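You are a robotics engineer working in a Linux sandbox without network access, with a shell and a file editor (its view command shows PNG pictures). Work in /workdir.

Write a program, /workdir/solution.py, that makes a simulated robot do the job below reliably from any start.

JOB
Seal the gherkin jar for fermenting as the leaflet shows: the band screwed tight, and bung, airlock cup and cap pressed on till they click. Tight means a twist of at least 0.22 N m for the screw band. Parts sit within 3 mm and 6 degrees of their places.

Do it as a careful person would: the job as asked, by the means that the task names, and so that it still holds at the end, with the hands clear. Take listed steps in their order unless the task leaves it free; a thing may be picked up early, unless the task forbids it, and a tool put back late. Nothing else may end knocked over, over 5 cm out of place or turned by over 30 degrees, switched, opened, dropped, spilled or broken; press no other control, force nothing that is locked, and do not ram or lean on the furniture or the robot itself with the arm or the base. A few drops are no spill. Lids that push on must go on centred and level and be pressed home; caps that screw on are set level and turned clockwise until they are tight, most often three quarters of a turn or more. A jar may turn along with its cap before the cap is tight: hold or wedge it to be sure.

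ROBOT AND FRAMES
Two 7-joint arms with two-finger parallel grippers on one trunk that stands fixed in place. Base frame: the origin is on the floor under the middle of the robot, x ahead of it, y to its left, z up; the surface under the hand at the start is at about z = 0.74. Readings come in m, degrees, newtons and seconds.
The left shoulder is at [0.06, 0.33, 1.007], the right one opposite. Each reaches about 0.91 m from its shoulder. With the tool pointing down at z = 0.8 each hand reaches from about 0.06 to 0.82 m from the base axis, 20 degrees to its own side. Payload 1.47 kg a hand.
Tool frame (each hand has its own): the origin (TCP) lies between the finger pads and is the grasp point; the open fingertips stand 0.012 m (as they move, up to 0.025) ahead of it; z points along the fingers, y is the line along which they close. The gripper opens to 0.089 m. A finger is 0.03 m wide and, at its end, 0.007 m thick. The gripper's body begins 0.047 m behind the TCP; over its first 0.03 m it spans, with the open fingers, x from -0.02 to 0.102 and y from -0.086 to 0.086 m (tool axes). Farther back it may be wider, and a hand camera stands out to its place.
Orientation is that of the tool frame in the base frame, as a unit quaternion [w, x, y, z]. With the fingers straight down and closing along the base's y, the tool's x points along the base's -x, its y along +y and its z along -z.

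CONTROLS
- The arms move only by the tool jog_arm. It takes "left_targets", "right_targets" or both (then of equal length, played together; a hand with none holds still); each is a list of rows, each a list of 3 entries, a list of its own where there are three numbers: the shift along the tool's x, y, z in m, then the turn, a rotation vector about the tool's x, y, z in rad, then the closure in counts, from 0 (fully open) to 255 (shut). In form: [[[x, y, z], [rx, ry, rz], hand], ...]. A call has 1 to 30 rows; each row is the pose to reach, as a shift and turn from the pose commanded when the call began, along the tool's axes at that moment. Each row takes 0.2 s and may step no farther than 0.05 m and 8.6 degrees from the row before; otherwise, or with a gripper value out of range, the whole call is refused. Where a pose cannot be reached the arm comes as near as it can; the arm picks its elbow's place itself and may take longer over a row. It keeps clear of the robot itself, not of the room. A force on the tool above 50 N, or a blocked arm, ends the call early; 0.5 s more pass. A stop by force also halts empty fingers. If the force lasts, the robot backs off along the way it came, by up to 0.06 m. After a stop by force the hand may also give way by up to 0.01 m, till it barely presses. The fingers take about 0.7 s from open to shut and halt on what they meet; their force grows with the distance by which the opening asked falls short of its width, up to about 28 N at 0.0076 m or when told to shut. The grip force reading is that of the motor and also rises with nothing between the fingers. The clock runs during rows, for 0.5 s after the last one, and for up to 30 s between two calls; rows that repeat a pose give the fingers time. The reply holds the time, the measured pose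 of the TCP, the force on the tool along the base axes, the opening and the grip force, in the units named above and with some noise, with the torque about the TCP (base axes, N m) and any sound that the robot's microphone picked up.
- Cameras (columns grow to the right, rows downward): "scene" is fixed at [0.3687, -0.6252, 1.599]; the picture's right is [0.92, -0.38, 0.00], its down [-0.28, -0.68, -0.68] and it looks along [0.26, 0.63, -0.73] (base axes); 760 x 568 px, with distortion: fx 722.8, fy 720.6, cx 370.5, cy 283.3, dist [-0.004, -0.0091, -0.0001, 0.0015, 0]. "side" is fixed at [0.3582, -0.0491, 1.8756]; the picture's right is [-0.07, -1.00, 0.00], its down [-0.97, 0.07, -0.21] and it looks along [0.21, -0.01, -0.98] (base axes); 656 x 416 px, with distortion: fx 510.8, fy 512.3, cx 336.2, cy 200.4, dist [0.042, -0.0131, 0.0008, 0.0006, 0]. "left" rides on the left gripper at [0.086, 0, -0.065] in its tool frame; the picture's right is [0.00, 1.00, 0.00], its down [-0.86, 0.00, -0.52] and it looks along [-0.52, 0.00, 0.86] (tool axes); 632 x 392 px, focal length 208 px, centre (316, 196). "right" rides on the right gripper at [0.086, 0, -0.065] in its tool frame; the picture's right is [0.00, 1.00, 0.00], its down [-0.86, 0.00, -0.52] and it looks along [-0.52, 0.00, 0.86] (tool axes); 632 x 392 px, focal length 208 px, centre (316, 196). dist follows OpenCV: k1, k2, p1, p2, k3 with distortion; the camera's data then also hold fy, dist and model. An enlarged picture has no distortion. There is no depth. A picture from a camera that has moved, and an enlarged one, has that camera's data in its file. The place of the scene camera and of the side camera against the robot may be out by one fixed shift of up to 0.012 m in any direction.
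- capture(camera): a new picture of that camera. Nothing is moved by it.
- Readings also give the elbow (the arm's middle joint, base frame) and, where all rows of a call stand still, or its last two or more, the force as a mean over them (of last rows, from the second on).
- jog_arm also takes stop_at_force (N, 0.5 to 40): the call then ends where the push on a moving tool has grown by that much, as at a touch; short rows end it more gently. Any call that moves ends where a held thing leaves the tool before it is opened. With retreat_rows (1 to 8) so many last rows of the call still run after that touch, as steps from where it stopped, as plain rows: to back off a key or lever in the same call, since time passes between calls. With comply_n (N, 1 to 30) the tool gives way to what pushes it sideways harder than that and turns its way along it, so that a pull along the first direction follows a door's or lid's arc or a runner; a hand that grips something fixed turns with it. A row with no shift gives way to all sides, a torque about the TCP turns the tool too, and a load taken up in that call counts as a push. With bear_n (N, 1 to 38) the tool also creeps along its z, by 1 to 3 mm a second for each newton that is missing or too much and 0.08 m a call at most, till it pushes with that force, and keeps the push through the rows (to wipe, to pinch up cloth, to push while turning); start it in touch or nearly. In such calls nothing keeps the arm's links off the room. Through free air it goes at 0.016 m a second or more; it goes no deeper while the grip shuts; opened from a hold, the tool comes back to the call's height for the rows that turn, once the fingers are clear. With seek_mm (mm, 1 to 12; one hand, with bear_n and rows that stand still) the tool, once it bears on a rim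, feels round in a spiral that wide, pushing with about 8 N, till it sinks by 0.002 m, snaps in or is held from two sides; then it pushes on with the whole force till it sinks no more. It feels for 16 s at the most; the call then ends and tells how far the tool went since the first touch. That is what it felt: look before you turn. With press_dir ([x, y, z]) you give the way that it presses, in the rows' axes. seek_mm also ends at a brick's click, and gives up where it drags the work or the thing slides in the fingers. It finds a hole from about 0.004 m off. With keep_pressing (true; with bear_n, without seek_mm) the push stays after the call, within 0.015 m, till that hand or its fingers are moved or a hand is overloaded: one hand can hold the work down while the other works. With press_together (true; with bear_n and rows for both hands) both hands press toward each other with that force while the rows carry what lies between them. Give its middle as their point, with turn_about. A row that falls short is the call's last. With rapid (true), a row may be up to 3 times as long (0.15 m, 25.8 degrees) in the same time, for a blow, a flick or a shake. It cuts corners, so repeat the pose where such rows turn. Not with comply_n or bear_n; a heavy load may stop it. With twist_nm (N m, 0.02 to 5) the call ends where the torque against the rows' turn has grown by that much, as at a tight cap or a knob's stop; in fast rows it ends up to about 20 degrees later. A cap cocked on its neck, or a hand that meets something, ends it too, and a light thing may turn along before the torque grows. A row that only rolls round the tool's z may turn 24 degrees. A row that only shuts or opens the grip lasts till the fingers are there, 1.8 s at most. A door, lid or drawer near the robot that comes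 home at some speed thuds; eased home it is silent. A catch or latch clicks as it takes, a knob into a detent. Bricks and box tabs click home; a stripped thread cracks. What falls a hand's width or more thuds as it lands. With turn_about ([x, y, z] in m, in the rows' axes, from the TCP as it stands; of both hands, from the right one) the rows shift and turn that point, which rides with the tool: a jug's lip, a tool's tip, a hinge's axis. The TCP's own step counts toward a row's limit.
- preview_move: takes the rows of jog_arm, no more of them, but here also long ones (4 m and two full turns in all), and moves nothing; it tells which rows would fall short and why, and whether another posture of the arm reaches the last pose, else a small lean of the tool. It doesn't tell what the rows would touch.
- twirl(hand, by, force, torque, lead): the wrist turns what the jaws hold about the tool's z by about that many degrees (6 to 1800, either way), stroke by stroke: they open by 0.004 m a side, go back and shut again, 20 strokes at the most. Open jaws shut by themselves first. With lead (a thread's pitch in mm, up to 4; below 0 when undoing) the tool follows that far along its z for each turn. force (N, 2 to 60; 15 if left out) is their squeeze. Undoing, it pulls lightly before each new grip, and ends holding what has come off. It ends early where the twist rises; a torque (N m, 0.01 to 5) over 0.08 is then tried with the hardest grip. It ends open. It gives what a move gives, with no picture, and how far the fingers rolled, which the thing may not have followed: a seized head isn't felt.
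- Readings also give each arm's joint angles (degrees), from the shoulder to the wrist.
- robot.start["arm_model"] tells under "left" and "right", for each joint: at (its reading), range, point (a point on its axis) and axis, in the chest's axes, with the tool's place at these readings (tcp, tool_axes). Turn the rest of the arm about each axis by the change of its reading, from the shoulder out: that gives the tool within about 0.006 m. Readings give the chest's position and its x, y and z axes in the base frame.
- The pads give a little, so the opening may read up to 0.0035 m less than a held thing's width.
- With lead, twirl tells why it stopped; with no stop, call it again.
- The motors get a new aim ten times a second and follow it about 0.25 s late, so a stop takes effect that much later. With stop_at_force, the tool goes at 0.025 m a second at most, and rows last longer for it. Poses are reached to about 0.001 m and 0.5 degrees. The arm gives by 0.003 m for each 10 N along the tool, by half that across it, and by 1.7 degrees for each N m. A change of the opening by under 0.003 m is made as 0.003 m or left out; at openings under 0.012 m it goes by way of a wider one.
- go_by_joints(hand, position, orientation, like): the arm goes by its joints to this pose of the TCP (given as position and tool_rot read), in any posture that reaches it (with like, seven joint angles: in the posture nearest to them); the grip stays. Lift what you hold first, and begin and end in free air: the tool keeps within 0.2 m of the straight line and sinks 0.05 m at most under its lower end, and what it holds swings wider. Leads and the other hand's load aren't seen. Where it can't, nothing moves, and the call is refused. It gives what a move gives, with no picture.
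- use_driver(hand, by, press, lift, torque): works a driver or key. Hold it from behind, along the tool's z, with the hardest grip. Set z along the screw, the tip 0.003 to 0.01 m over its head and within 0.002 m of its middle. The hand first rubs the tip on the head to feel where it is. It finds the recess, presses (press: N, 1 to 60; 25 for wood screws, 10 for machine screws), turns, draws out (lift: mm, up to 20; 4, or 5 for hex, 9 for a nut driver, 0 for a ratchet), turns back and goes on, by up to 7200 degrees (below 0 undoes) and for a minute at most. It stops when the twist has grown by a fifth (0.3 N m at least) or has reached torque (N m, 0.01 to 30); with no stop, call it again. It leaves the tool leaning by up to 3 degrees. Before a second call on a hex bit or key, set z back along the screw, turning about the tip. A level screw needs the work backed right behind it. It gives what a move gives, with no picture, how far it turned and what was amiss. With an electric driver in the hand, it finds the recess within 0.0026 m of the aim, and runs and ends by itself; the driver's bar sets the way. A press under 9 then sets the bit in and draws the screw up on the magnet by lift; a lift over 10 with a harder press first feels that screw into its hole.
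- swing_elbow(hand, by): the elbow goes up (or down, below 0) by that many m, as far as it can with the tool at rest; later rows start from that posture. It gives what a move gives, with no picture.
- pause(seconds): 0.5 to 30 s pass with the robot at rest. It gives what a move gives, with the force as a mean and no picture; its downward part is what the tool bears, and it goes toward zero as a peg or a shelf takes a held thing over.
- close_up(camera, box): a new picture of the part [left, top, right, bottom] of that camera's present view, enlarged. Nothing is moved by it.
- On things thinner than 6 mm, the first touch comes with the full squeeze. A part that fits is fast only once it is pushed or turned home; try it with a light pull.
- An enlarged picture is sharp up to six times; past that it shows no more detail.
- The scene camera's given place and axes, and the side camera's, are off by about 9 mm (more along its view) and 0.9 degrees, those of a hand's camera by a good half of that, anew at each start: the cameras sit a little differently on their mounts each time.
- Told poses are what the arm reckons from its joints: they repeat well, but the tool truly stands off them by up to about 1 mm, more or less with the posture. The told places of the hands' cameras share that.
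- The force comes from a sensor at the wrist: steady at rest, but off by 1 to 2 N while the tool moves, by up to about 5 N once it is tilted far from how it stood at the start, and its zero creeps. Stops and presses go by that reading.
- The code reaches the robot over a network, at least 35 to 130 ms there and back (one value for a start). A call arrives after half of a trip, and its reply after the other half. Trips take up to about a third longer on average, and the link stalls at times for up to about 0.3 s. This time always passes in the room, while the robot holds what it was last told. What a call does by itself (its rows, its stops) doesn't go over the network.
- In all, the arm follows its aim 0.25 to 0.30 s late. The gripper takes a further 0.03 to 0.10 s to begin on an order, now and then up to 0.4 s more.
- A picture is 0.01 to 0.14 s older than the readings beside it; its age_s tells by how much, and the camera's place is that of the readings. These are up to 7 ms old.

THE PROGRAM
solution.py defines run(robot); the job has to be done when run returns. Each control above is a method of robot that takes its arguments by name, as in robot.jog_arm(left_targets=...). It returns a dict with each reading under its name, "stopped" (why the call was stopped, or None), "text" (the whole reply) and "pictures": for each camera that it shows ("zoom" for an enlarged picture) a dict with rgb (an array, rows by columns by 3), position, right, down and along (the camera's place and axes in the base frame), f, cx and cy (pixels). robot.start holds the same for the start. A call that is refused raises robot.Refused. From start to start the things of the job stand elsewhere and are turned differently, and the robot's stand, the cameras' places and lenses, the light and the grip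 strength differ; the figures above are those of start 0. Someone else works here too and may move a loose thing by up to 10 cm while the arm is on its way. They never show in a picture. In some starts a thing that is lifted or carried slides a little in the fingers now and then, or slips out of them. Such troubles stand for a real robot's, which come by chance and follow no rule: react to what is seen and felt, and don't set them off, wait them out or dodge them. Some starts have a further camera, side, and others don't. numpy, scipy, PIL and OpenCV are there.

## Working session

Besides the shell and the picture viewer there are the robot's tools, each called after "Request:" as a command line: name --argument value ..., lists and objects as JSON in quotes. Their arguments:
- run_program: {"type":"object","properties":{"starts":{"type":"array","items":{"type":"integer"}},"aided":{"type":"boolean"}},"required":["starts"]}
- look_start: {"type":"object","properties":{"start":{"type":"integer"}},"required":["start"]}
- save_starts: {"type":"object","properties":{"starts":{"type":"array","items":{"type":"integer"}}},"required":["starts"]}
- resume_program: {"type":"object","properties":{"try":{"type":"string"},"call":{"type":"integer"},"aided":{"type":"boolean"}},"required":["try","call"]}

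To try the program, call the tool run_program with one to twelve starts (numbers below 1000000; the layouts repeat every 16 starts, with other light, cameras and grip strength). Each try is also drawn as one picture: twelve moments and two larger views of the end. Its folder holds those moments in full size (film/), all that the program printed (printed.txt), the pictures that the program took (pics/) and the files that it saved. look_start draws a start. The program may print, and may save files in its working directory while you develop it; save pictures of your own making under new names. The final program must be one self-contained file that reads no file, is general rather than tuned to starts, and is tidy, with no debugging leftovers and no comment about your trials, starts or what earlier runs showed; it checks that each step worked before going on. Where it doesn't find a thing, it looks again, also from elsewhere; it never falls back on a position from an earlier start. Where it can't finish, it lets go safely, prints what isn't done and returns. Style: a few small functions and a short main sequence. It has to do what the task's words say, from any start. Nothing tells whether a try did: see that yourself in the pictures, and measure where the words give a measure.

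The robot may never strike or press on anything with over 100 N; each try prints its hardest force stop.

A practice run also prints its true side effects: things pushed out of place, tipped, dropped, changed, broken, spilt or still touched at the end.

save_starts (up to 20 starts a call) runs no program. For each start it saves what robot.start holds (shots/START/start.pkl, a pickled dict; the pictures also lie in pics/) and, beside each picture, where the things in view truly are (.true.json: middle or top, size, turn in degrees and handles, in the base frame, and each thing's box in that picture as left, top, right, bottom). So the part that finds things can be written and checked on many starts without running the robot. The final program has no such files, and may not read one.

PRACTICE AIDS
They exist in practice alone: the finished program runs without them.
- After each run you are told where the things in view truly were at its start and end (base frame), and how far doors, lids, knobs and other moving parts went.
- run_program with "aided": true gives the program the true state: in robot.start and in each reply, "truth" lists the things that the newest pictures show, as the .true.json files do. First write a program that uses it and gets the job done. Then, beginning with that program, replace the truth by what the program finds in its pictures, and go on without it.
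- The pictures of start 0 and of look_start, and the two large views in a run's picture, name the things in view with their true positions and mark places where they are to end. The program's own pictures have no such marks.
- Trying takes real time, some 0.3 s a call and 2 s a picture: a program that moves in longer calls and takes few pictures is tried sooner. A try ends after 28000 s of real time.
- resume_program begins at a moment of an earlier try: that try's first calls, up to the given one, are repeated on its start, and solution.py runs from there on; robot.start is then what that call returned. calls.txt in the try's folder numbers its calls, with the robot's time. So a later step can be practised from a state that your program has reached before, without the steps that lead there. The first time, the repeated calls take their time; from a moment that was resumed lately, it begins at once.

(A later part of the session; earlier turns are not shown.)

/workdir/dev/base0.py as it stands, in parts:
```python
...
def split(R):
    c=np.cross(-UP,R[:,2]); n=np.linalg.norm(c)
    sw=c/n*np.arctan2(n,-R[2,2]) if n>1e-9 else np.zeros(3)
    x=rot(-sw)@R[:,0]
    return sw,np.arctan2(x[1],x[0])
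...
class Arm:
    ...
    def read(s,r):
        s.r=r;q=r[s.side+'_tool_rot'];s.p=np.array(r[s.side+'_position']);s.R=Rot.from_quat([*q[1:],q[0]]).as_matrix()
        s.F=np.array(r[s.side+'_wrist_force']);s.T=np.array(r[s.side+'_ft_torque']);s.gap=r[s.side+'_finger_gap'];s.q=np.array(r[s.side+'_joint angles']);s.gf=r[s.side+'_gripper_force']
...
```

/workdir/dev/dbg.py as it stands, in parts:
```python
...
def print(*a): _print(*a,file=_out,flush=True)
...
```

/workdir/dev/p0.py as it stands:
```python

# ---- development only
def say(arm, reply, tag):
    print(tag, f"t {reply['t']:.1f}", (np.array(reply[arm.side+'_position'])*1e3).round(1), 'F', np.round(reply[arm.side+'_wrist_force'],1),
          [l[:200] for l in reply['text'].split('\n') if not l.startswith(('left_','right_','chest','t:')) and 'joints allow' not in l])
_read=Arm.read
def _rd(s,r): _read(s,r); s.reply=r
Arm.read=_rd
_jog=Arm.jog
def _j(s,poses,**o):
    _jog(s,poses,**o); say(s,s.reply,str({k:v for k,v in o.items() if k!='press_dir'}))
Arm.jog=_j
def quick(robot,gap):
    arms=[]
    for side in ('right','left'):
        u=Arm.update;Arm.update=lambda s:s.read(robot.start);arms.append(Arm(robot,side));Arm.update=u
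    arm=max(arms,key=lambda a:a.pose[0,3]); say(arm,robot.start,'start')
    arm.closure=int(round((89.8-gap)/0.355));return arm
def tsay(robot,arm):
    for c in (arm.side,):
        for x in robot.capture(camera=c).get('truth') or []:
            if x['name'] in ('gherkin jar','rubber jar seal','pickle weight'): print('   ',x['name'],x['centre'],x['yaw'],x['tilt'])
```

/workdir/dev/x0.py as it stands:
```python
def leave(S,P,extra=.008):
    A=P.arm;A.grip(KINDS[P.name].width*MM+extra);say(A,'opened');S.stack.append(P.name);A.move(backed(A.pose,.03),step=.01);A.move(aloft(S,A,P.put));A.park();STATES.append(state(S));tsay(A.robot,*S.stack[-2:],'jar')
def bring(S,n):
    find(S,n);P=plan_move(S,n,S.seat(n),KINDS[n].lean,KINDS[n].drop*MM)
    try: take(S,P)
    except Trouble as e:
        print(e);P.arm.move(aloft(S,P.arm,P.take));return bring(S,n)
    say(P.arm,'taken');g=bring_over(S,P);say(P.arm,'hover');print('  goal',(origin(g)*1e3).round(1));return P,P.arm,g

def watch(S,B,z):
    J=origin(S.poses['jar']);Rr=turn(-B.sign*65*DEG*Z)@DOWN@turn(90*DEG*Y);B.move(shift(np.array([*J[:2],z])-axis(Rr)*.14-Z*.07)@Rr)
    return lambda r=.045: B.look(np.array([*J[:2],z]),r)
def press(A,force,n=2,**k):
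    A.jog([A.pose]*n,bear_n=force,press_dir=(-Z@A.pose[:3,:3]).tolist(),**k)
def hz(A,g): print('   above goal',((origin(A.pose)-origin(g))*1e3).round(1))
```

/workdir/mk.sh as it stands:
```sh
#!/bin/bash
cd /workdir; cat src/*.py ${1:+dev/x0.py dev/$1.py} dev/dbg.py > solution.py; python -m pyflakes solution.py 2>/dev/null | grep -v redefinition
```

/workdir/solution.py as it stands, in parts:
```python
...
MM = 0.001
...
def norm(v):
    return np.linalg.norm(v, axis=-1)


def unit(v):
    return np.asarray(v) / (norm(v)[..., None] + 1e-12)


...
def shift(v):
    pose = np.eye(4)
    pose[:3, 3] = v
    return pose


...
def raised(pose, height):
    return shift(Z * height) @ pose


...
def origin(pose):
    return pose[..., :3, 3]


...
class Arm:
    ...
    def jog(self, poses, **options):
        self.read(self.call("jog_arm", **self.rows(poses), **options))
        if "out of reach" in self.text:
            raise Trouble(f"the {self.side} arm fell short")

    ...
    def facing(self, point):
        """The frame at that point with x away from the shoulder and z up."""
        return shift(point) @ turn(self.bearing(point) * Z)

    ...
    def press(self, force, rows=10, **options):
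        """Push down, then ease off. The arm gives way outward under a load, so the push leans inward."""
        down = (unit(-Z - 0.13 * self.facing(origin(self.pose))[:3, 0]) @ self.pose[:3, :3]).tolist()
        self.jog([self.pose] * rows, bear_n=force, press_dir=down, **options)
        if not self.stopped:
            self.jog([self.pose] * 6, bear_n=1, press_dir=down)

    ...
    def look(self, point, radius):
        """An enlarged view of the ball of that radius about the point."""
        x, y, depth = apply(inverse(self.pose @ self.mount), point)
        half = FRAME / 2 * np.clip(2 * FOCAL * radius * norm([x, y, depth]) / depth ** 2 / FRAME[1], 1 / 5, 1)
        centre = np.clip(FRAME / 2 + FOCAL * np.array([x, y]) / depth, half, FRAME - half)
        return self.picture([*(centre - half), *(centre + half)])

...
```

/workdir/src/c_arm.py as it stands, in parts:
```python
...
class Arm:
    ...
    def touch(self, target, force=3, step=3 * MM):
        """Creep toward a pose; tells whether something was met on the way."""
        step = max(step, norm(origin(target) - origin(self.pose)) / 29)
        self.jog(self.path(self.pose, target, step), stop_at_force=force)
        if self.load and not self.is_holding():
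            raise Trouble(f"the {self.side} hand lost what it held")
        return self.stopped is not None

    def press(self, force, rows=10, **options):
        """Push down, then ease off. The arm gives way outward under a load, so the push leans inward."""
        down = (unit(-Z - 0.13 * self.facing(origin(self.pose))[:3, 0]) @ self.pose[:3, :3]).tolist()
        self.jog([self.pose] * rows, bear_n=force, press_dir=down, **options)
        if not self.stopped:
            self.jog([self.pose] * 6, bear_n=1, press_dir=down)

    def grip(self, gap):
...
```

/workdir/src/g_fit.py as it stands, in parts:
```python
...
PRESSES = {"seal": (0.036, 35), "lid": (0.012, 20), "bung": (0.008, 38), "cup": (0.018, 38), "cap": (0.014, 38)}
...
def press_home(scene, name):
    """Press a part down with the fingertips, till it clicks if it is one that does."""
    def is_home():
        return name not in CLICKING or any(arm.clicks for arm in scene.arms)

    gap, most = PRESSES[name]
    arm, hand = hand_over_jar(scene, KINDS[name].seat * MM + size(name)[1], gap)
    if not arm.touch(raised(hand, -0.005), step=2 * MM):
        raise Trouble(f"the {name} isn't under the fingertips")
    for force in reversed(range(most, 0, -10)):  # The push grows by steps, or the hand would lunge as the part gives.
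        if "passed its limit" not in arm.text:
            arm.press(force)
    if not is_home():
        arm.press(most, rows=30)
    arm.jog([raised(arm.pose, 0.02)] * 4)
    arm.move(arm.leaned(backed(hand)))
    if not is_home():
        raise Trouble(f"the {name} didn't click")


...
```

Request:
resume_program --try "054_start2006" --call 210 --aided true

```text
start 2006: the program ran to its end; ended at 358 s after 43 calls; force stops 0; side effects: none; picture: runs/058_start2006/film.png
truly, at the start (base frame, m): gherkin jar middle [0.67, 0.037, 0.829], turned -107.0 degrees; pickle weight middle [0.496, 0.229, 0.751], turned -68.0 degrees; rubber jar seal middle [0.604, 0.303, 0.759], turned -147.0 degrees; holed jar lid middle [0.751, 0.137, 0.764], turned 90.0 degrees; airlock bell middle [0.75, -0.159, 0.777], turned 76.0 degrees; screw band middle [0.769, 0.378, 0.763], turned 13.0 degrees; rubber bung middle [0.502, -0.079, 0.75], turned -147.0 degrees; airlock cup middle [0.766, -0.024, 0.771], turned 106.0 degrees; airlock cap middle [0.501, 0.11, 0.747], turned -170.0 degrees; pickling board middle [0.66, 0.1, 0.755], turned -90.0 degrees
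truly, at the end (base frame, m): gherkin jar middle [0.59, 0.041, 0.829], turned -107.0 degrees; pickle weight middle [0.59, 0.041, 0.889], turned -87.0 degrees; rubber jar seal middle [0.59, 0.041, 0.902], turned -178.0 degrees; holed jar lid middle [0.751, 0.137, 0.764], turned 90.0 degrees; airlock bell middle [0.75, -0.159, 0.777], turned 76.0 degrees; screw band middle [0.769, 0.378, 0.763], turned 13.0 degrees; rubber bung middle [0.502, -0.079, 0.75], turned -147.0 degrees; airlock cup middle [0.763, -0.025, 0.771], turned -166.0 degrees; airlock cap middle [0.501, 0.11, 0.747], turned -170.0 degrees; pickling board middle [0.66, 0.1, 0.755], turned -90.0 degrees; fermenting jar leaflet middle [0.93, -0.136, 0.873], turned -89.0 degrees
the commanded pose now lies on the row's line, as far along as the tool got"]
    gherkin jar [0.59, 0.04, 0.829] -107.0 0
    pickle weight [0.591, 0.04, 0.889] -88.0 0
    rubber jar seal [0.591, 0.04, 0.907] -178.0 0
{} t 322.7 [591.9  41.7 937.2] F [ 0.1  0.  -0.3] []
{} t 323.7 [592.   41.5 937. ] F [0.3 0.2 1.2] []
{} t 324.6 [591.5  41.6 937. ] F [ 1.8 -0.5  1.6] []
{} t 325.4 [591.5  41.6 936.9] F [0.4 0.3 3.4] []
{} t 326.3 [591.5  41.6 936.9] F [0.2 0.3 3.6] []
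{} t 327.1 [591.4  41.9 937. ] F [ 1.9 -0.4  4.2] []
{} t 328.0 [591.4  41.9 937. ] F [ 1.9 -0.3  4.3] []
{} t 328.8 [591.4  41.9 937. ] F [ 1.9 -0.3  4.4] []
{} t 329.7 [591.2  41.9 936.6] F [ 1.4 -0.1  5.4] []
{} t 330.5 [591.2  41.9 936.6] F [ 1.5 -0.2  5.3] []
{} t 331.4 [591.   41.7 936.4] F [0.9 0.1 6.8] []
{} t 332.2 [590.9  41.6 936.4] F [1.  0.3 6.9] []
{} t 333.1 [590.9  41.6 936.4] F [0.9 0.3 7.3] []
{} t 333.9 [590.9  41.6 936. ] F [0.5 0.7 8. ] []
{} t 334.8 [590.9  41.6 936. ] F [0.6 0.6 8.1] []
{} t 335.6 [590.9  41.6 935.9] F [0.3 0.8 8.7] []
{} t 336.5 [591.2  41.6 935.5] F [0.1 0.9 9.7] []
{} t 337.3 [591.2  41.6 935.5] F [0.2 0.9 9.5] []
{} t 338.2 [591.2  41.6 935.4] F [-0.2  1.1 10. ] []
{} t 339.0 [590.8  41.6 935. ] F [ 1.4  0.4 10.3] []
{} t 339.8 [590.7  41.6 935. ] F [ 1.4  0.3 10.4] []
{} t 340.7 [590.8  41.6 934.3] F [ 2.5 -0.8 10. ] []
{} t 341.6 [590.9  41.5 933.5] F [ 1.6  0.3 10.1] []
{} t 342.4 [590.8  41.4 933.3] F [ 1.6  0.4 10.9] []
{} t 343.2 [590.9  41.6 933. ] F [ 1.6 -0.4 10.7] []
{} t 344.1 [590.8  41.7 931.9] F [ 1.7  0.2 10.5] []
{} t 345.0 [590.8  41.7 931.9] F [ 1.8  0.1 10.4] []
{} t 345.8 [590.9  41.8 931.8] F [ 1.5 -0.6 10.7] []
{} t 346.8 [590.8  41.7 931.8] F [ 1.   0.5 12.1] []
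{} t 347.6 [590.8  41.7 931.8] F [ 0.9  0.5 12.2] []
{} t 348.4 [590.9  41.8 931.8] F [ 0.6  0.  13.3] []
{} t 349.3 [590.9  41.8 931.8] F [ 0.6  0.  13.4] []
{} t 350.1 [590.9  41.8 931.8] F [ 0.6 -0.1 13.4] []
{} t 351.0 [590.7  41.7 931.8] F [ 1.8  0.2 14.4] []
{} t 351.8 [590.8  41.8 931.8] F [ 1.9 -0.5 15.3] []
{} t 352.7 [590.8  41.9 931.8] F [ 1.7 -0.2 15.5] []
{} t 353.6 [590.8  41.9 931.8] F [ 1.6 -0.3 15.5] []
{} t 354.4 [590.8  41.9 931.7] F [ 1.2 -0.2 16.9] []
{} t 355.3 [590.8  41.9 931.7] F [ 1.1  0.1 16.9] []
{} t 356.2 [590.8  41.9 931.7] F [ 0.4  0.3 18.2] []
    gherkin jar [0.59, 0.04, 0.829] -107.0 0
    pickle weight [0.59, 0.04, 0.889] -88.0 0
    rubber jar seal [0.59, 0.04, 0.902] -178.0 0
{} t 357.8 [588.   42.8 947. ] F [ 0.5  0.2 -0.1] []
```

```bash
cd /workdir && cat > dev/p4.py <<'E'
def run(robot):
    arm=quick(robot,36)
    arm.press(15)
    tsay(robot,arm)
    arm.look(origin(arm.pose)-0.025*Z,0.04)
    arm.jog([raised(arm.pose, 0.03)] * 4)
E
cat final_v1.py dev/p0.py dev/p4.py > solution.py
```

```text
(no output)
```

Request:
resume_program --try "054_start2006" --call 212 --aided true

```text
start 2006: the program ran to its end; ended at 331 s after 4 calls; force stops 1, the hardest at 79 N; side effects: none; picture: runs/059_start2006/film.png
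truly, at the start (base frame, m): gherkin jar middle [0.67, 0.037, 0.829], turned -107.0 degrees; pickle weight middle [0.496, 0.229, 0.751], turned -68.0 degrees; rubber jar seal middle [0.604, 0.303, 0.759], turned -147.0 degrees; holed jar lid middle [0.751, 0.137, 0.764], turned 90.0 degrees; airlock bell middle [0.75, -0.159, 0.777], turned 76.0 degrees; screw band middle [0.769, 0.378, 0.763], turned 13.0 degrees; rubber bung middle [0.502, -0.079, 0.75], turned -147.0 degrees; airlock cup middle [0.766, -0.024, 0.771], turned 106.0 degrees; airlock cap middle [0.501, 0.11, 0.747], turned -170.0 degrees; pickling board middle [0.66, 0.1, 0.755], turned -90.0 degrees
truly, at the end (base frame, m): gherkin jar middle [0.586, 0.04, 0.829], turned -111.0 degrees; pickle weight middle [0.588, 0.04, 0.889], turned -90.0 degrees; rubber jar seal middle [0.587, 0.039, 0.902], turned 178.0 degrees; holed jar lid middle [0.751, 0.137, 0.764], turned 90.0 degrees; airlock bell middle [0.75, -0.159, 0.777], turned 76.0 degrees; screw band middle [0.769, 0.378, 0.763], turned 13.0 degrees; rubber bung middle [0.502, -0.079, 0.75], turned -147.0 degrees; airlock cup middle [0.763, -0.025, 0.771], turned -166.0 degrees; airlock cap middle [0.501, 0.11, 0.747], turned -170.0 degrees; pickling board middle [0.66, 0.1, 0.755], turned -90.0 degrees; fermenting jar leaflet middle [0.93, -0.136, 0.873], turned -89.0 degrees
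start t 326.2 [591.5  41.  936.9] F [0.5 0.  0.8] []
{'bear_n': 15} t 328.9 [592.   40.4 931.7] F [-1.8  1.2  2.6] ['stops so far: 1, the hardest at 79 N', 'stopped in row 10 (left hand): the force on the tool passed its limit at 79 N (the readings are from after the stop); the commanded pose is now the measured one']
    gherkin jar [0.586, 0.04, 0.829] -111.0 0
    pickle weight [0.588, 0.04, 0.889] -90.0 0
    rubber jar seal [0.587, 0.039, 0.902] 178.0 0
{} t 330.7 [592.4  41.  961.2] F [-0.2 -0.2 -0.2] ['stops so far: 1, the hardest at 79 N']
```

```bash
cd /workdir && for f in runs/040*/out.txt runs/052*/out.txt; do echo -n "$(echo $f | cut -d/ -f2): "; grep TRUE $f | python3 -c "
import sys,numpy as np
p=None;o=[]
for l in sys.stdin:
    L=eval(l.split('TRUE')[1]);j=[x for x in L if x[0]=='jar']
    if not j: continue
    j=j[0]
    if p: o.append(f'{L[0][0]} {np.linalg.norm(np.subtract(j[1],p[1]))*1e3:.0f}/{(j[2]-p[2]+180)%360-180:.0f}')
    p=j
print(', '.join(o))"; done
cat > dev/p5.py <<'E'
def run(robot):
    arm=quick(robot,36)
    down=unit(-Z - 0.13 * arm.facing(origin(arm.pose))[:3, 0])
    for k in range(14):
        arm.jog([shift(n*MM*down)@arm.pose for n in (1,2,3)])
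        if k%2: tsay(robot,arm)
        if arm.reply[arm.side+'_wrist_force'][2]>34: break
    arm.jog([raised(arm.pose, 0.04)] * 4)
    tsay(robot,arm)
E
sed -i "s/('gherkin jar','rubber jar seal','pickle weight')/('gherkin jar',)/" dev/p0.py
cat final_v1.py dev/p0.py dev/p5.py > solution.py
```

```text
040_start112: seal 0/0, lid 0/0, band 0/0, band 1/0, bung 0/0, bung 1/0, cup 0/0, bell 0/0, cap 0/0
040_start114: seal 0/0, seal 0/0, lid 0/0, band 2/1, bung 2/-1, cup 1/0, bell 0/0, cap 0/0
040_start115: weight 21/10, seal 0/0, lid 1/0, band 0/0, bung 0/0, bung 0/0, cup 0/0, bell 0/0, cap 0/0
040_start116: seal 3/2, lid 0/0, lid 0/0, band 1/0, bung 0/0, cup 0/0, cup 0/0, cup 0/0, bell 0/0, cap 0/0
040_start118: seal 0/0, lid 0/0, band 0/0, bung 0/0, cup 0/0, bell 0/0, cap 0/0
040_start119: seal 0/0, lid 1/0, band 1/0, bung 0/0, cup 0/0, bell 0/0, cap 0/0
040_start120: seal 0/0, lid 0/0, band 1/0, bung 0/0, bung 1/0, cup 0/0, bell 0/0, cap 0/0
040_start121: seal 0/0, lid 0/0, band 0/0, band 1/0, bung 0/0, bung 0/0, cup 0/0, bell 0/0, cap 0/0
040_start122: seal 0/0, seal 0/0, lid 0/0, band 2/1, bung 0/0, cup 0/0, bell 0/0, cap 0/0
040_start123: seal 0/0, lid 1/0, band 1/0, bung 1/0, cup 0/0, bell 0/0, cap 0/0
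040_start124: weight 0/0, seal 1/0, lid 0/0, band 2/-1, bung 0/0, cup 0/0, bell 0/0, cap 0/0
040_start125: seal 0/0, lid 1/0, band 1/-1, bung 1/0, cup 0/0, bell 0/0, cap 0/0
052_start128: seal 0/0, seal 0/0, lid 1/0, band 2/-1, bung 0/0, cup 0/0, bell 1/0, cap 0/0, cap 0/0, cap 1/0
052_start129: seal 0/0, lid 0/0, band 1/0, bung 1/0, cup 0/0, bell 0/0, bell 0/0, bell 0/0, cap 0/0
052_start131: weight 24/11, seal 0/0, lid 2/-4, band 1/-1, bung 1/0, cup 0/0, bell 0/0, cap 1/0
052_start133: seal 1/1, lid 1/0, band 1/0, bung 1/0, cup 0/0, cup 0/0, cup 0/0, bell 0/0, cap 0/0
052_start135: seal 0/0, seal 0/0, lid 0/0, band 1/0, bung 1/0, cup 0/0, bell 0/0, cap 0/0
052_start136: weight 1/1, seal 1/0, lid 0/0, band 0/-1, bung 1/0, cup 0/0, bell 0/0, cap 0/0
052_start137: seal 1/0, lid 0/0, band 1/0, bung 0/0, bung 0/1, cup 0/0, bell 0/0, cap 0/0
052_start138: weight 88/11, weight 0/0, seal 0/0, lid 0/0, lid 97/0, lid 1/0, band 1/-1, bung 0/0, cup 0/0, bell 0/0, cap 0/0
052_start139: weight 0/0, seal 0/0, lid 0/0, band 2/0, bung 0/0, cup 0/0, cup 0/0, bell 0/0, cap 0/0
052_start140: weight 92/-11, weight 93/0, seal 0/0, seal 2/0, lid 0/0, band 0/0, bung 0/0, cup 0/0, bell 0/0, bell 0/0, cap 0/0
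052_start142: seal 1/0, lid 0/0, band 0/0, bung 0/0, cup 0/0, bell 0/0, cap 0/0
052_start143: seal 0/0, seal 1/0, lid 0/0, band 1/0, bung 0/0, cup 0/0, cup 1/0, bell 0/0, cap 0/0
```

Request:
resume_program --try "054_start2006" --call 212 --aided true

```text
start 2006: the program ran to its end; ended at 342 s after 18 calls; force stops 0; side effects: none; picture: runs/060_start2006/film.png
truly, at the start (base frame, m): gherkin jar middle [0.67, 0.037, 0.829], turned -107.0 degrees; pickle weight middle [0.496, 0.229, 0.751], turned -68.0 degrees; rubber jar seal middle [0.604, 0.303, 0.759], turned -147.0 degrees; holed jar lid middle [0.751, 0.137, 0.764], turned 90.0 degrees; airlock bell middle [0.75, -0.159, 0.777], turned 76.0 degrees; screw band middle [0.769, 0.378, 0.763], turned 13.0 degrees; rubber bung middle [0.502, -0.079, 0.75], turned -147.0 degrees; airlock cup middle [0.766, -0.024, 0.771], turned 106.0 degrees; airlock cap middle [0.501, 0.11, 0.747], turned -170.0 degrees; pickling board middle [0.66, 0.1, 0.755], turned -90.0 degrees
truly, at the end (base frame, m): gherkin jar middle [0.59, 0.041, 0.829], turned -106.0 degrees; pickle weight middle [0.59, 0.041, 0.889], turned -87.0 degrees; rubber jar seal middle [0.59, 0.041, 0.902], turned -177.0 degrees; holed jar lid middle [0.751, 0.137, 0.764], turned 90.0 degrees; airlock bell middle [0.75, -0.159, 0.777], turned 76.0 degrees; screw band middle [0.769, 0.378, 0.763], turned 13.0 degrees; rubber bung middle [0.502, -0.079, 0.75], turned -147.0 degrees; airlock cup middle [0.763, -0.025, 0.771], turned -166.0 degrees; airlock cap middle [0.501, 0.11, 0.747], turned -170.0 degrees; pickling board middle [0.66, 0.1, 0.755], turned -90.0 degrees; fermenting jar leaflet middle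 [0.93, -0.136, 0.873], turned -89.0 degrees
start t 326.2 [591.5  41.  936.9] F [0.5 0.  0.8] []
{} t 327.5 [591.5  41.1 936.8] F [ 1.  -1.   3.5] []
{} t 328.7 [591.4  41.1 936.4] F [-0.4 -0.1  7.3] []
    gherkin jar [0.591, 0.04, 0.829] -107.0 0
{} t 330.2 [591.5  41.1 935.5] F [-1.7  0.6 10. ] []
{} t 331.4 [591.2  41.  933.7] F [-0.6 -0.1 11. ] []
    gherkin jar [0.591, 0.04, 0.829] -107.0 0
{} t 332.8 [591.1  41.1 931.8] F [-0.3  0.3 12.6] []
{} t 334.0 [591.2  41.2 931.6] F [-2.1  1.5 17.1] []
    gherkin jar [0.591, 0.04, 0.829] -107.0 0
{} t 335.4 [591.2  41.3 931.5] F [-1.7  1.8 20.6] []
{} t 336.7 [591.2  41.2 931.4] F [-3.5  2.8 24.6] []
    gherkin jar [0.591, 0.04, 0.829] -107.0 0
{} t 338.1 [591.1  41.2 931.3] F [-3.5  3.1 28.3] []
{} t 339.3 [590.9  41.1 931.1] F [-5.3  4.2 32.4] []
    gherkin jar [0.591, 0.04, 0.829] -107.0 0
{} t 340.7 [591.  41. 931.] F [-6.5  4.9 35.2] []
{} t 341.8 [587.7  43.1 943. ] F [ 0.4  0.1 -0.1] ['stopped in row 3 (left hand): the held thing left the tool; the commanded pose is now the measured one']
    gherkin jar [0.59, 0.041, 0.829] -106.0 0
```

```bash
cd /workdir && cat > dev/p6.py <<'E'
def run(robot):
    arm=quick(robot,36)
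    down=unit(-Z - 0.13 * arm.facing(origin(arm.pose))[:3, 0])
    arm.jog([shift(n*MM*down)@arm.pose for n in range(1,31)],stop_at_force=30)
    arm.jog([arm.pose] * 6, bear_n=1, press_dir=(down@arm.pose[:3,:3]).tolist())
    arm.jog([raised(arm.pose, 0.03)] * 4)
E
cat final_v1.py dev/p0.py dev/p6.py > solution.py
```

```text
(no output)
```

Request:
resume_program --try "054_start2006" --call 212

```text
start 2006: the program ran to its end; ended at 336 s after 3 calls; force stops 0; side effects: none; picture: runs/061_start2006/film.png
truly, at the start (base frame, m): gherkin jar middle [0.67, 0.037, 0.829], turned -107.0 degrees; pickle weight middle [0.496, 0.229, 0.751], turned -68.0 degrees; rubber jar seal middle [0.604, 0.303, 0.759], turned -147.0 degrees; holed jar lid middle [0.751, 0.137, 0.764], turned 90.0 degrees; airlock bell middle [0.75, -0.159, 0.777], turned 76.0 degrees; screw band middle [0.769, 0.378, 0.763], turned 13.0 degrees; rubber bung middle [0.502, -0.079, 0.75], turned -147.0 degrees; airlock cup middle [0.766, -0.024, 0.771], turned 106.0 degrees; airlock cap middle [0.501, 0.11, 0.747], turned -170.0 degrees; pickling board middle [0.66, 0.1, 0.755], turned -90.0 degrees
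truly, at the end (base frame, m): gherkin jar middle [0.591, 0.04, 0.829], turned -107.0 degrees; pickle weight middle [0.591, 0.04, 0.889], turned -88.0 degrees; rubber jar seal middle [0.591, 0.04, 0.902], turned -178.0 degrees; holed jar lid middle [0.751, 0.137, 0.764], turned 90.0 degrees; airlock bell middle [0.75, -0.159, 0.777], turned 76.0 degrees; screw band middle [0.769, 0.378, 0.763], turned 13.0 degrees; rubber bung middle [0.502, -0.079, 0.75], turned -147.0 degrees; airlock cup middle [0.763, -0.025, 0.771], turned -166.0 degrees; airlock cap middle [0.501, 0.11, 0.747], turned -170.0 degrees; pickling board middle [0.66, 0.1, 0.755], turned -90.0 degrees; fermenting jar leaflet middle [0.93, -0.136, 0.873], turned -89.0 degrees
start t 326.2 [591.5  41.  936.9] F [0.5 0.  0.8] []
{'stop_at_force': 30} t 332.9 [591.3  40.8 931.7] F [ 0.2 -0.4  2. ] ["stopped in row 30 (left hand): the force on the tool changed by as much as was asked; the commanded pose now lies on the row's line, as far along as the tool got"]
{'bear_n': 1} t 334.8 [590.7  41.9 931.8] F [ 0.7 -0.3 -0.1] []
{} t 336.2 [590.   42.  961.8] F [ 0.1 -0.2  0. ] []
```

```bash
cd /workdir && cat > dev/p6.py <<'E'
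def run(robot):
    arm=quick(robot,36)
    down=unit(-Z - 0.13 * arm.facing(origin(arm.pose))[:3, 0])
    arm.jog([shift(n*1.6*MM*down)@arm.pose for n in range(1,31)],stop_at_force=33)
    arm.jog([raised(arm.pose, 0.03)] * 4)
E
cat final_v1.py dev/p0.py dev/p6.py > solution.py
```

```text
(no output)
```

Request:
resume_program --try "054_start2006" --call 212

```text
start 2006: the program ran to its end; ended at 333 s after 2 calls; force stops 0; side effects: none; picture: runs/062_start2006/film.png
truly, at the start (base frame, m): gherkin jar middle [0.67, 0.037, 0.829], turned -107.0 degrees; pickle weight middle [0.496, 0.229, 0.751], turned -68.0 degrees; rubber jar seal middle [0.604, 0.303, 0.759], turned -147.0 degrees; holed jar lid middle [0.751, 0.137, 0.764], turned 90.0 degrees; airlock bell middle [0.75, -0.159, 0.777], turned 76.0 degrees; screw band middle [0.769, 0.378, 0.763], turned 13.0 degrees; rubber bung middle [0.502, -0.079, 0.75], turned -147.0 degrees; airlock cup middle [0.766, -0.024, 0.771], turned 106.0 degrees; airlock cap middle [0.501, 0.11, 0.747], turned -170.0 degrees; pickling board middle [0.66, 0.1, 0.755], turned -90.0 degrees
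truly, at the end (base frame, m): gherkin jar middle [0.591, 0.04, 0.829], turned -107.0 degrees; pickle weight middle [0.591, 0.04, 0.889], turned -88.0 degrees; rubber jar seal middle [0.591, 0.04, 0.902], turned -178.0 degrees; holed jar lid middle [0.751, 0.137, 0.764], turned 90.0 degrees; airlock bell middle [0.75, -0.159, 0.777], turned 76.0 degrees; screw band middle [0.769, 0.378, 0.763], turned 13.0 degrees; rubber bung middle [0.502, -0.079, 0.75], turned -147.0 degrees; airlock cup middle [0.763, -0.025, 0.771], turned -166.0 degrees; airlock cap middle [0.501, 0.11, 0.747], turned -170.0 degrees; pickling board middle [0.66, 0.1, 0.755], turned -90.0 degrees; fermenting jar leaflet middle [0.93, -0.136, 0.873], turned -89.0 degrees
start t 326.2 [591.5  41.  936.9] F [0.5 0.  0.8] []
{'stop_at_force': 33} t 331.2 [590.7  41.1 931.7] F [-2.   0.8  3.2] ["stopped in row 21 (left hand): the force on the tool changed by as much as was asked; the commanded pose now lies on the row's line, as far along as the tool got"]
{} t 332.6 [591.   41.8 961.2] F [ 0.5  0.3 -0.2] []
```

Request:
resume_program --try "054_start2006" --call 210

```text
start 2006: the program ran to its end; ended at 328 s after 2 calls; force stops 0; side effects: none; picture: runs/063_start2006/film.png
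truly, at the start (base frame, m): gherkin jar middle [0.67, 0.037, 0.829], turned -107.0 degrees; pickle weight middle [0.496, 0.229, 0.751], turned -68.0 degrees; rubber jar seal middle [0.604, 0.303, 0.759], turned -147.0 degrees; holed jar lid middle [0.751, 0.137, 0.764], turned 90.0 degrees; airlock bell middle [0.75, -0.159, 0.777], turned 76.0 degrees; screw band middle [0.769, 0.378, 0.763], turned 13.0 degrees; rubber bung middle [0.502, -0.079, 0.75], turned -147.0 degrees; airlock cup middle [0.766, -0.024, 0.771], turned 106.0 degrees; airlock cap middle [0.501, 0.11, 0.747], turned -170.0 degrees; pickling board middle [0.66, 0.1, 0.755], turned -90.0 degrees
truly, at the end (base frame, m): gherkin jar middle [0.591, 0.04, 0.829], turned -107.0 degrees; pickle weight middle [0.591, 0.04, 0.889], turned -88.0 degrees; rubber jar seal middle [0.591, 0.04, 0.902], turned -178.0 degrees; holed jar lid middle [0.751, 0.137, 0.764], turned 90.0 degrees; airlock bell middle [0.75, -0.159, 0.777], turned 76.0 degrees; screw band middle [0.769, 0.378, 0.763], turned 13.0 degrees; rubber bung middle [0.502, -0.079, 0.75], turned -147.0 degrees; airlock cup middle [0.763, -0.025, 0.771], turned -166.0 degrees; airlock cap middle [0.501, 0.11, 0.747], turned -170.0 degrees; pickling board middle [0.66, 0.1, 0.755], turned -90.0 degrees; fermenting jar leaflet middle [0.93, -0.136, 0.873], turned -89.0 degrees
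start t 321.7 [591.6  41.  937.4] F [ 0.2  0.1 -0.1] ["stopped in row 9 (left hand): the force on the tool changed by as much as was asked; the commanded pose now lies on the row's line, as far along as the tool got"]
{'stop_at_force': 33} t 326.7 [591.1  41.8 931.8] F [0.1 0.2 2.3] ["stopped in row 22 (left hand): the force on the tool changed by as much as was asked; the commanded pose now lies on the row's line, as far along as the tool got"]
{} t 328.2 [590.7  41.6 961.1] F [ 0.   0.1 -0.5] []
```

```bash
cd /workdir && grep -n -B6 -A6 "passed its limit" runs/040_start116/out.txt | cut -c1-230; awk '$2>318 && $2<330' runs/040_start116/calls.txt; awk '/^==/{part=$2} part=="lid"' runs/052_start131/out.txt | cut -c1-230
```

```text
28-  #48 sight seal [474.4 235.5 753.1] d [-0.4  0.6  0.3] tilt 23.1 da 0.6 sh 0.95 0.5s
29-272 grip l [477.3 220.  785. ] F [-1.   0.5 -1.1] T [-0.14 -0.08  0.08] gap 0.0076 22.8 []
30-  #50 check_hold seal [-14.3  22.   25.2] d [-0.8  0.8  0.2] tilt 140.1 da 0.5 sh 0.98 0.2s
31-  #51 check_hold seal [-14.2  21.8  25. ] d [ 0.2 -0.1 -0.1] tilt 140.5 da 0.5 sh 0.99 0.2s
32-286 touch<lower_in left 9.0 l [571.8  43.1 936.6] F [-1.3  0.4 -0.6] T [-0.08 -0.16  0.03] gap 0.0076 23.3 ['stopped in row 10 (left hand): touch']
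33-325 touch<press_home left 9.3 l [565.8  22.7 935.8] F [-0.2  0.1 -0.1] T [-0.02 -0.02  0.02] gap 0.0361 0.1 ['stopped in row 10 (left hand): touch']
34:326 press<press_home left -4.4 l [567.3  22.3 931.4] F [-1.1  1.1  1.7] T [0.06 0.04 0.03] gap 0.0361 0.3 ['stops so far: 1, the hardest at 75 N', 'stopped in row 5 (left hand): the force on the tool passed its limit at 75 N (t
35-  #52 sight seal [564.3  23.8 902.4] d [-1.3  1.3  0.4] tilt 0.5 da 0.5 sh 0.96 0.5s
36-   TRUE [('seal', [0.564, 0.024, 0.902], 4.0, 0), ('jar', [0.564, 0.024, 0.829], -89.0, 0)]
37-== lid state 2 t 338.5
38-PLAN lid ((0, 30), 0.0) left pitch 0 w 24 hold [ 0.  -0.  35.6] to [0.56 0.02 0.9 ] lean/twist [(0, 1), (0, 1)] 0.2s
39-  #54 sight seal [564.5  23.7 902.6] d [ 0.2 -0.1  0.6] tilt 0.0 da 0.0 sh 0.94 0.2s
40-  #56 sight lid [739.1 198.9 764.4] d [-0.1  0.2 -0.6] tilt 0.3 da 0.0 sh 0.91 0.3s
216 318.6 s jog_arm
217 319.9 s jog_arm
218 320.7 s jog_arm
219 321.5 s jog_arm
220 322.4 s jog_arm
221 325.0 s jog_arm
222 326.5 s jog_arm
223 327.9 s jog_arm
224 328.8 s jog_arm
225 329.6 s jog_arm
226 329.8 s preview_move
== lid state 3 t 420.8
PLAN lid ((0, 30), 0.0) right pitch 0 w 24 hold [ 0.  -0.  35.6] to [ 0.59 -0.07  0.9 ] lean/twist [(0, 14), (0, 4)] 0.2s
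  #70 sight seal [589.2 -69.  903.3] d [0.2 0.1 1.3] tilt 0.0 da 0.0 sh 0.93 0.2s
  #72 sight lid [591.7  56.2 764.4] d [-0.7  1.3 -0. ] tilt 0.1 da 0.0 sh 0.94 0.2s
448 grip r [591.2  55.8 789.4] F [-0.3 -0.3  0.1] T [ 0.04 -0.06  0.01] gap 0.0237 22.1 []
  #74 check_hold lid [ 0.1  0.  25.1] d [ 0.1  0.  -0.5] tilt 179.3 da 0.7 sh 0.92 0.2s
  #75 check_hold lid [ 0.  -0.  25.2] d [-0.1 -0.   0.1] tilt 179.5 da 0.1 sh 0.94 0.1s
458 touch<lower_in left 7.7 r [589.6 -69.2 940.9] F [-0.4 -0.4 -0.2] T [ 0.04 -0.02  0.01] gap 0.0237 21.9 ['stopped in row 9 (right hand): touch']
461 press<lower_in left -1.1 r [588.6 -69.2 939.8] F [-4.5 -2.1 10.5] T [ 0.09 -0.04  0.04] gap 0.0237 21.5 []
480 press<lower_in left -3.6 r [590.  -68.4 935.8] F [-5.7 -2.3  9.1] T [0.14 0.15 0.06] gap 0.0231 21.9 ['the right tool went since the first touch: [0.0011, 0.0011, -0.0002]']
  #76 sight lid [590.6 -68.1 912. ] d [ 0.5  0.8 -1.8] tilt 0.8 da 0.8 sh 0.91 0.5s
498 touch<press_home left 5.2 r [590.1 -68.8 946.5] F [-0.1 -0.4  0.3] T [0.06 0.01 0.  ] gap 0.0123 0.1 ['stopped in row 11 (right hand): touch']
500 press<press_home left -0.1 r [589.9 -68.8 946.4] F [-1.6 -1.7 11.1] T [0.03 0.07 0.02] gap 0.0123 0.1 []
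505 press<press_home left -0.1 r [589.8 -68.7 946.3] F [-4.4 -2.9 21.1] T [0.01 0.18 0.02] gap 0.0129 0.6 []
  #78 sight lid [590.4 -68.  911.6] d [0.3 1.  0.6] tilt 0.7 da 0.7 sh 0.96 0.5s
   TRUE [('lid', [0.59, -0.068, 0.911], 106.0, 0), ('jar', [0.589, -0.068, 0.829], -25.0, 0)]
```

Request:
resume_program --try "040_start116" --call 221 --aided true

```text
start 116: the program ran to its end; ended at 331 s after 2 calls; force stops 0; side effects: none; picture: runs/064_start116/film.png
truly, at the start (base frame, m): gherkin jar middle [0.639, 0.049, 0.829], turned -91.0 degrees; pickle weight middle [0.453, -0.099, 0.751], turned -167.0 degrees; rubber jar seal middle [0.475, 0.235, 0.752], turned -116.0 degrees; holed jar lid middle [0.739, 0.199, 0.764], turned 28.0 degrees; airlock bell middle [0.728, -0.213, 0.777], turned -139.0 degrees; screw band middle [0.732, 0.303, 0.763], turned 38.0 degrees; rubber bung middle [0.492, 0.091, 0.764], turned 132.0 degrees; airlock cup middle [0.732, 0.026, 0.771], turned -42.0 degrees; airlock cap middle [0.57, -0.11, 0.761], turned -114.0 degrees
truly, at the end (base frame, m): gherkin jar middle [0.565, 0.022, 0.829], turned -91.0 degrees; pickle weight middle [0.566, 0.022, 0.889], turned -147.0 degrees; rubber jar seal middle [0.565, 0.022, 0.902], turned 2.0 degrees; holed jar lid middle [0.739, 0.199, 0.764], turned 28.0 degrees; airlock bell middle [0.728, -0.213, 0.777], turned -139.0 degrees; screw band middle [0.732, 0.303, 0.763], turned 38.0 degrees; rubber bung middle [0.492, 0.091, 0.764], turned 132.0 degrees; airlock cup middle [0.732, 0.023, 0.771], turned -90.0 degrees; airlock cap middle [0.57, -0.11, 0.761], turned -114.0 degrees; pickling board middle [0.62, 0.071, 0.755], turned -91.0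 degrees; fermenting jar leaflet middle [0.86, -0.23, 0.873], turned -90.0 degrees
start t 325.0 [566.1  23.  935.7] F [-0.2  0.1 -0.1] ["stopped in row 10 (left hand): the force on the tool changed by as much as was asked; the commanded pose now lies on the row's line, as far along as the tool got"]
{'stop_at_force': 33} t 329.9 [565.2  23.4 931.4] F [-2.3  1.9  3.4] ["stopped in row 21 (left hand): the force on the tool changed by as much as was asked; the commanded pose now lies on the row's line, as far along as the tool got"]
{} t 331.3 [565.2  23.3 960.9] F [-0.4  0.  -0.2] []
```

```bash
cd /workdir && cp -r src src_v1 && python - <<'E'
import glob
def sub(old,new):
    hits=[f for f in glob.glob('src/*.py') if old in open(f).read()]
    assert len(hits)==1,(old,hits)
    s=open(hits[0]).read();assert s.count(old)==1
    open(hits[0],'w').write(s.replace(old,new))
sub('''    def press(self, force, rows=10, **options):
        """Push down, then ease off. The arm gives way outward under a load, so the push leans inward."""
        down = (unit(-Z - 0.13 * self.facing(origin(self.pose))[:3, 0]) @ self.pose[:3, :3]).tolist()
        self.jog([self.pose] * rows, bear_n=force, press_dir=down, **options)
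        if not self.stopped:
            self.jog([self.pose] * 6, bear_n=1, press_dir=down)
''','''    def downward(self):
        """The way to push down. The arm gives way outward under a load, so it leans inward."""
        return unit(-Z - 0.13 * self.facing(origin(self.pose))[:3, 0])

    def press(self, force, rows=10, **options):
        """Bear down with a steady force, then ease off."""
        down = (self.downward() @ self.pose[:3, :3]).tolist()
        self.jog([self.pose] * rows, bear_n=force, press_dir=down, **options)
        if not self.stopped:
            self.jog([self.pose] * 6, bear_n=1, press_dir=down)

    def push(self, force):
        """Push down at a slow, even pace up to that force, so that a part slides home without a jolt."""
        if not self.touch(shift(0.048 * self.downward()) @ self.pose, force, step=MM):
            self.press(force)
''')
sub('''    for force in reversed(range(most, 0, -10)):  # The push grows by steps, or the hand would lunge as the part gives.
        if "passed its limit" not in arm.text:
            arm.press(force)
    if not is_home():
        arm.press(most, rows=30)
''','''    arm.push(force)
    if not is_home():
        arm.press(force, rows=30)
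''')
sub('gap, most = PRESSES[name]','gap, force = PRESSES[name]')
E
./mk.sh; diff <(cat src_v1/*.py) <(cat src/*.py)
```

```text
584a585,588
>     def downward(self):
>         """The way to push down. The arm gives way outward under a load, so it leans inward."""
>         return unit(-Z - 0.13 * self.facing(origin(self.pose))[:3, 0])
> 
586,587c590,591
<         """Push down, then ease off. The arm gives way outward under a load, so the push leans inward."""
<         down = (unit(-Z - 0.13 * self.facing(origin(self.pose))[:3, 0]) @ self.pose[:3, :3]).tolist()
---
>         """Bear down with a steady force, then ease off."""
>         down = (self.downward() @ self.pose[:3, :3]).tolist()
591a596,600
>     def push(self, force):
>         """Push down at a slow, even pace up to that force, so that a part slides home without a jolt."""
>         if not self.touch(shift(0.048 * self.downward()) @ self.pose, force, step=MM):
>             self.press(force)
> 
1414c1423
<     gap, most = PRESSES[name]
---
>     gap, force = PRESSES[name]
1418,1420c1427
<     for force in reversed(range(most, 0, -10)):  # The push grows by steps, or the hand would lunge as the part gives.
<         if "passed its limit" not in arm.text:
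<             arm.press(force)
---
>     arm.push(force)
1422c1429
<         arm.press(most, rows=30)
---
>         arm.press(force, rows=30)
```

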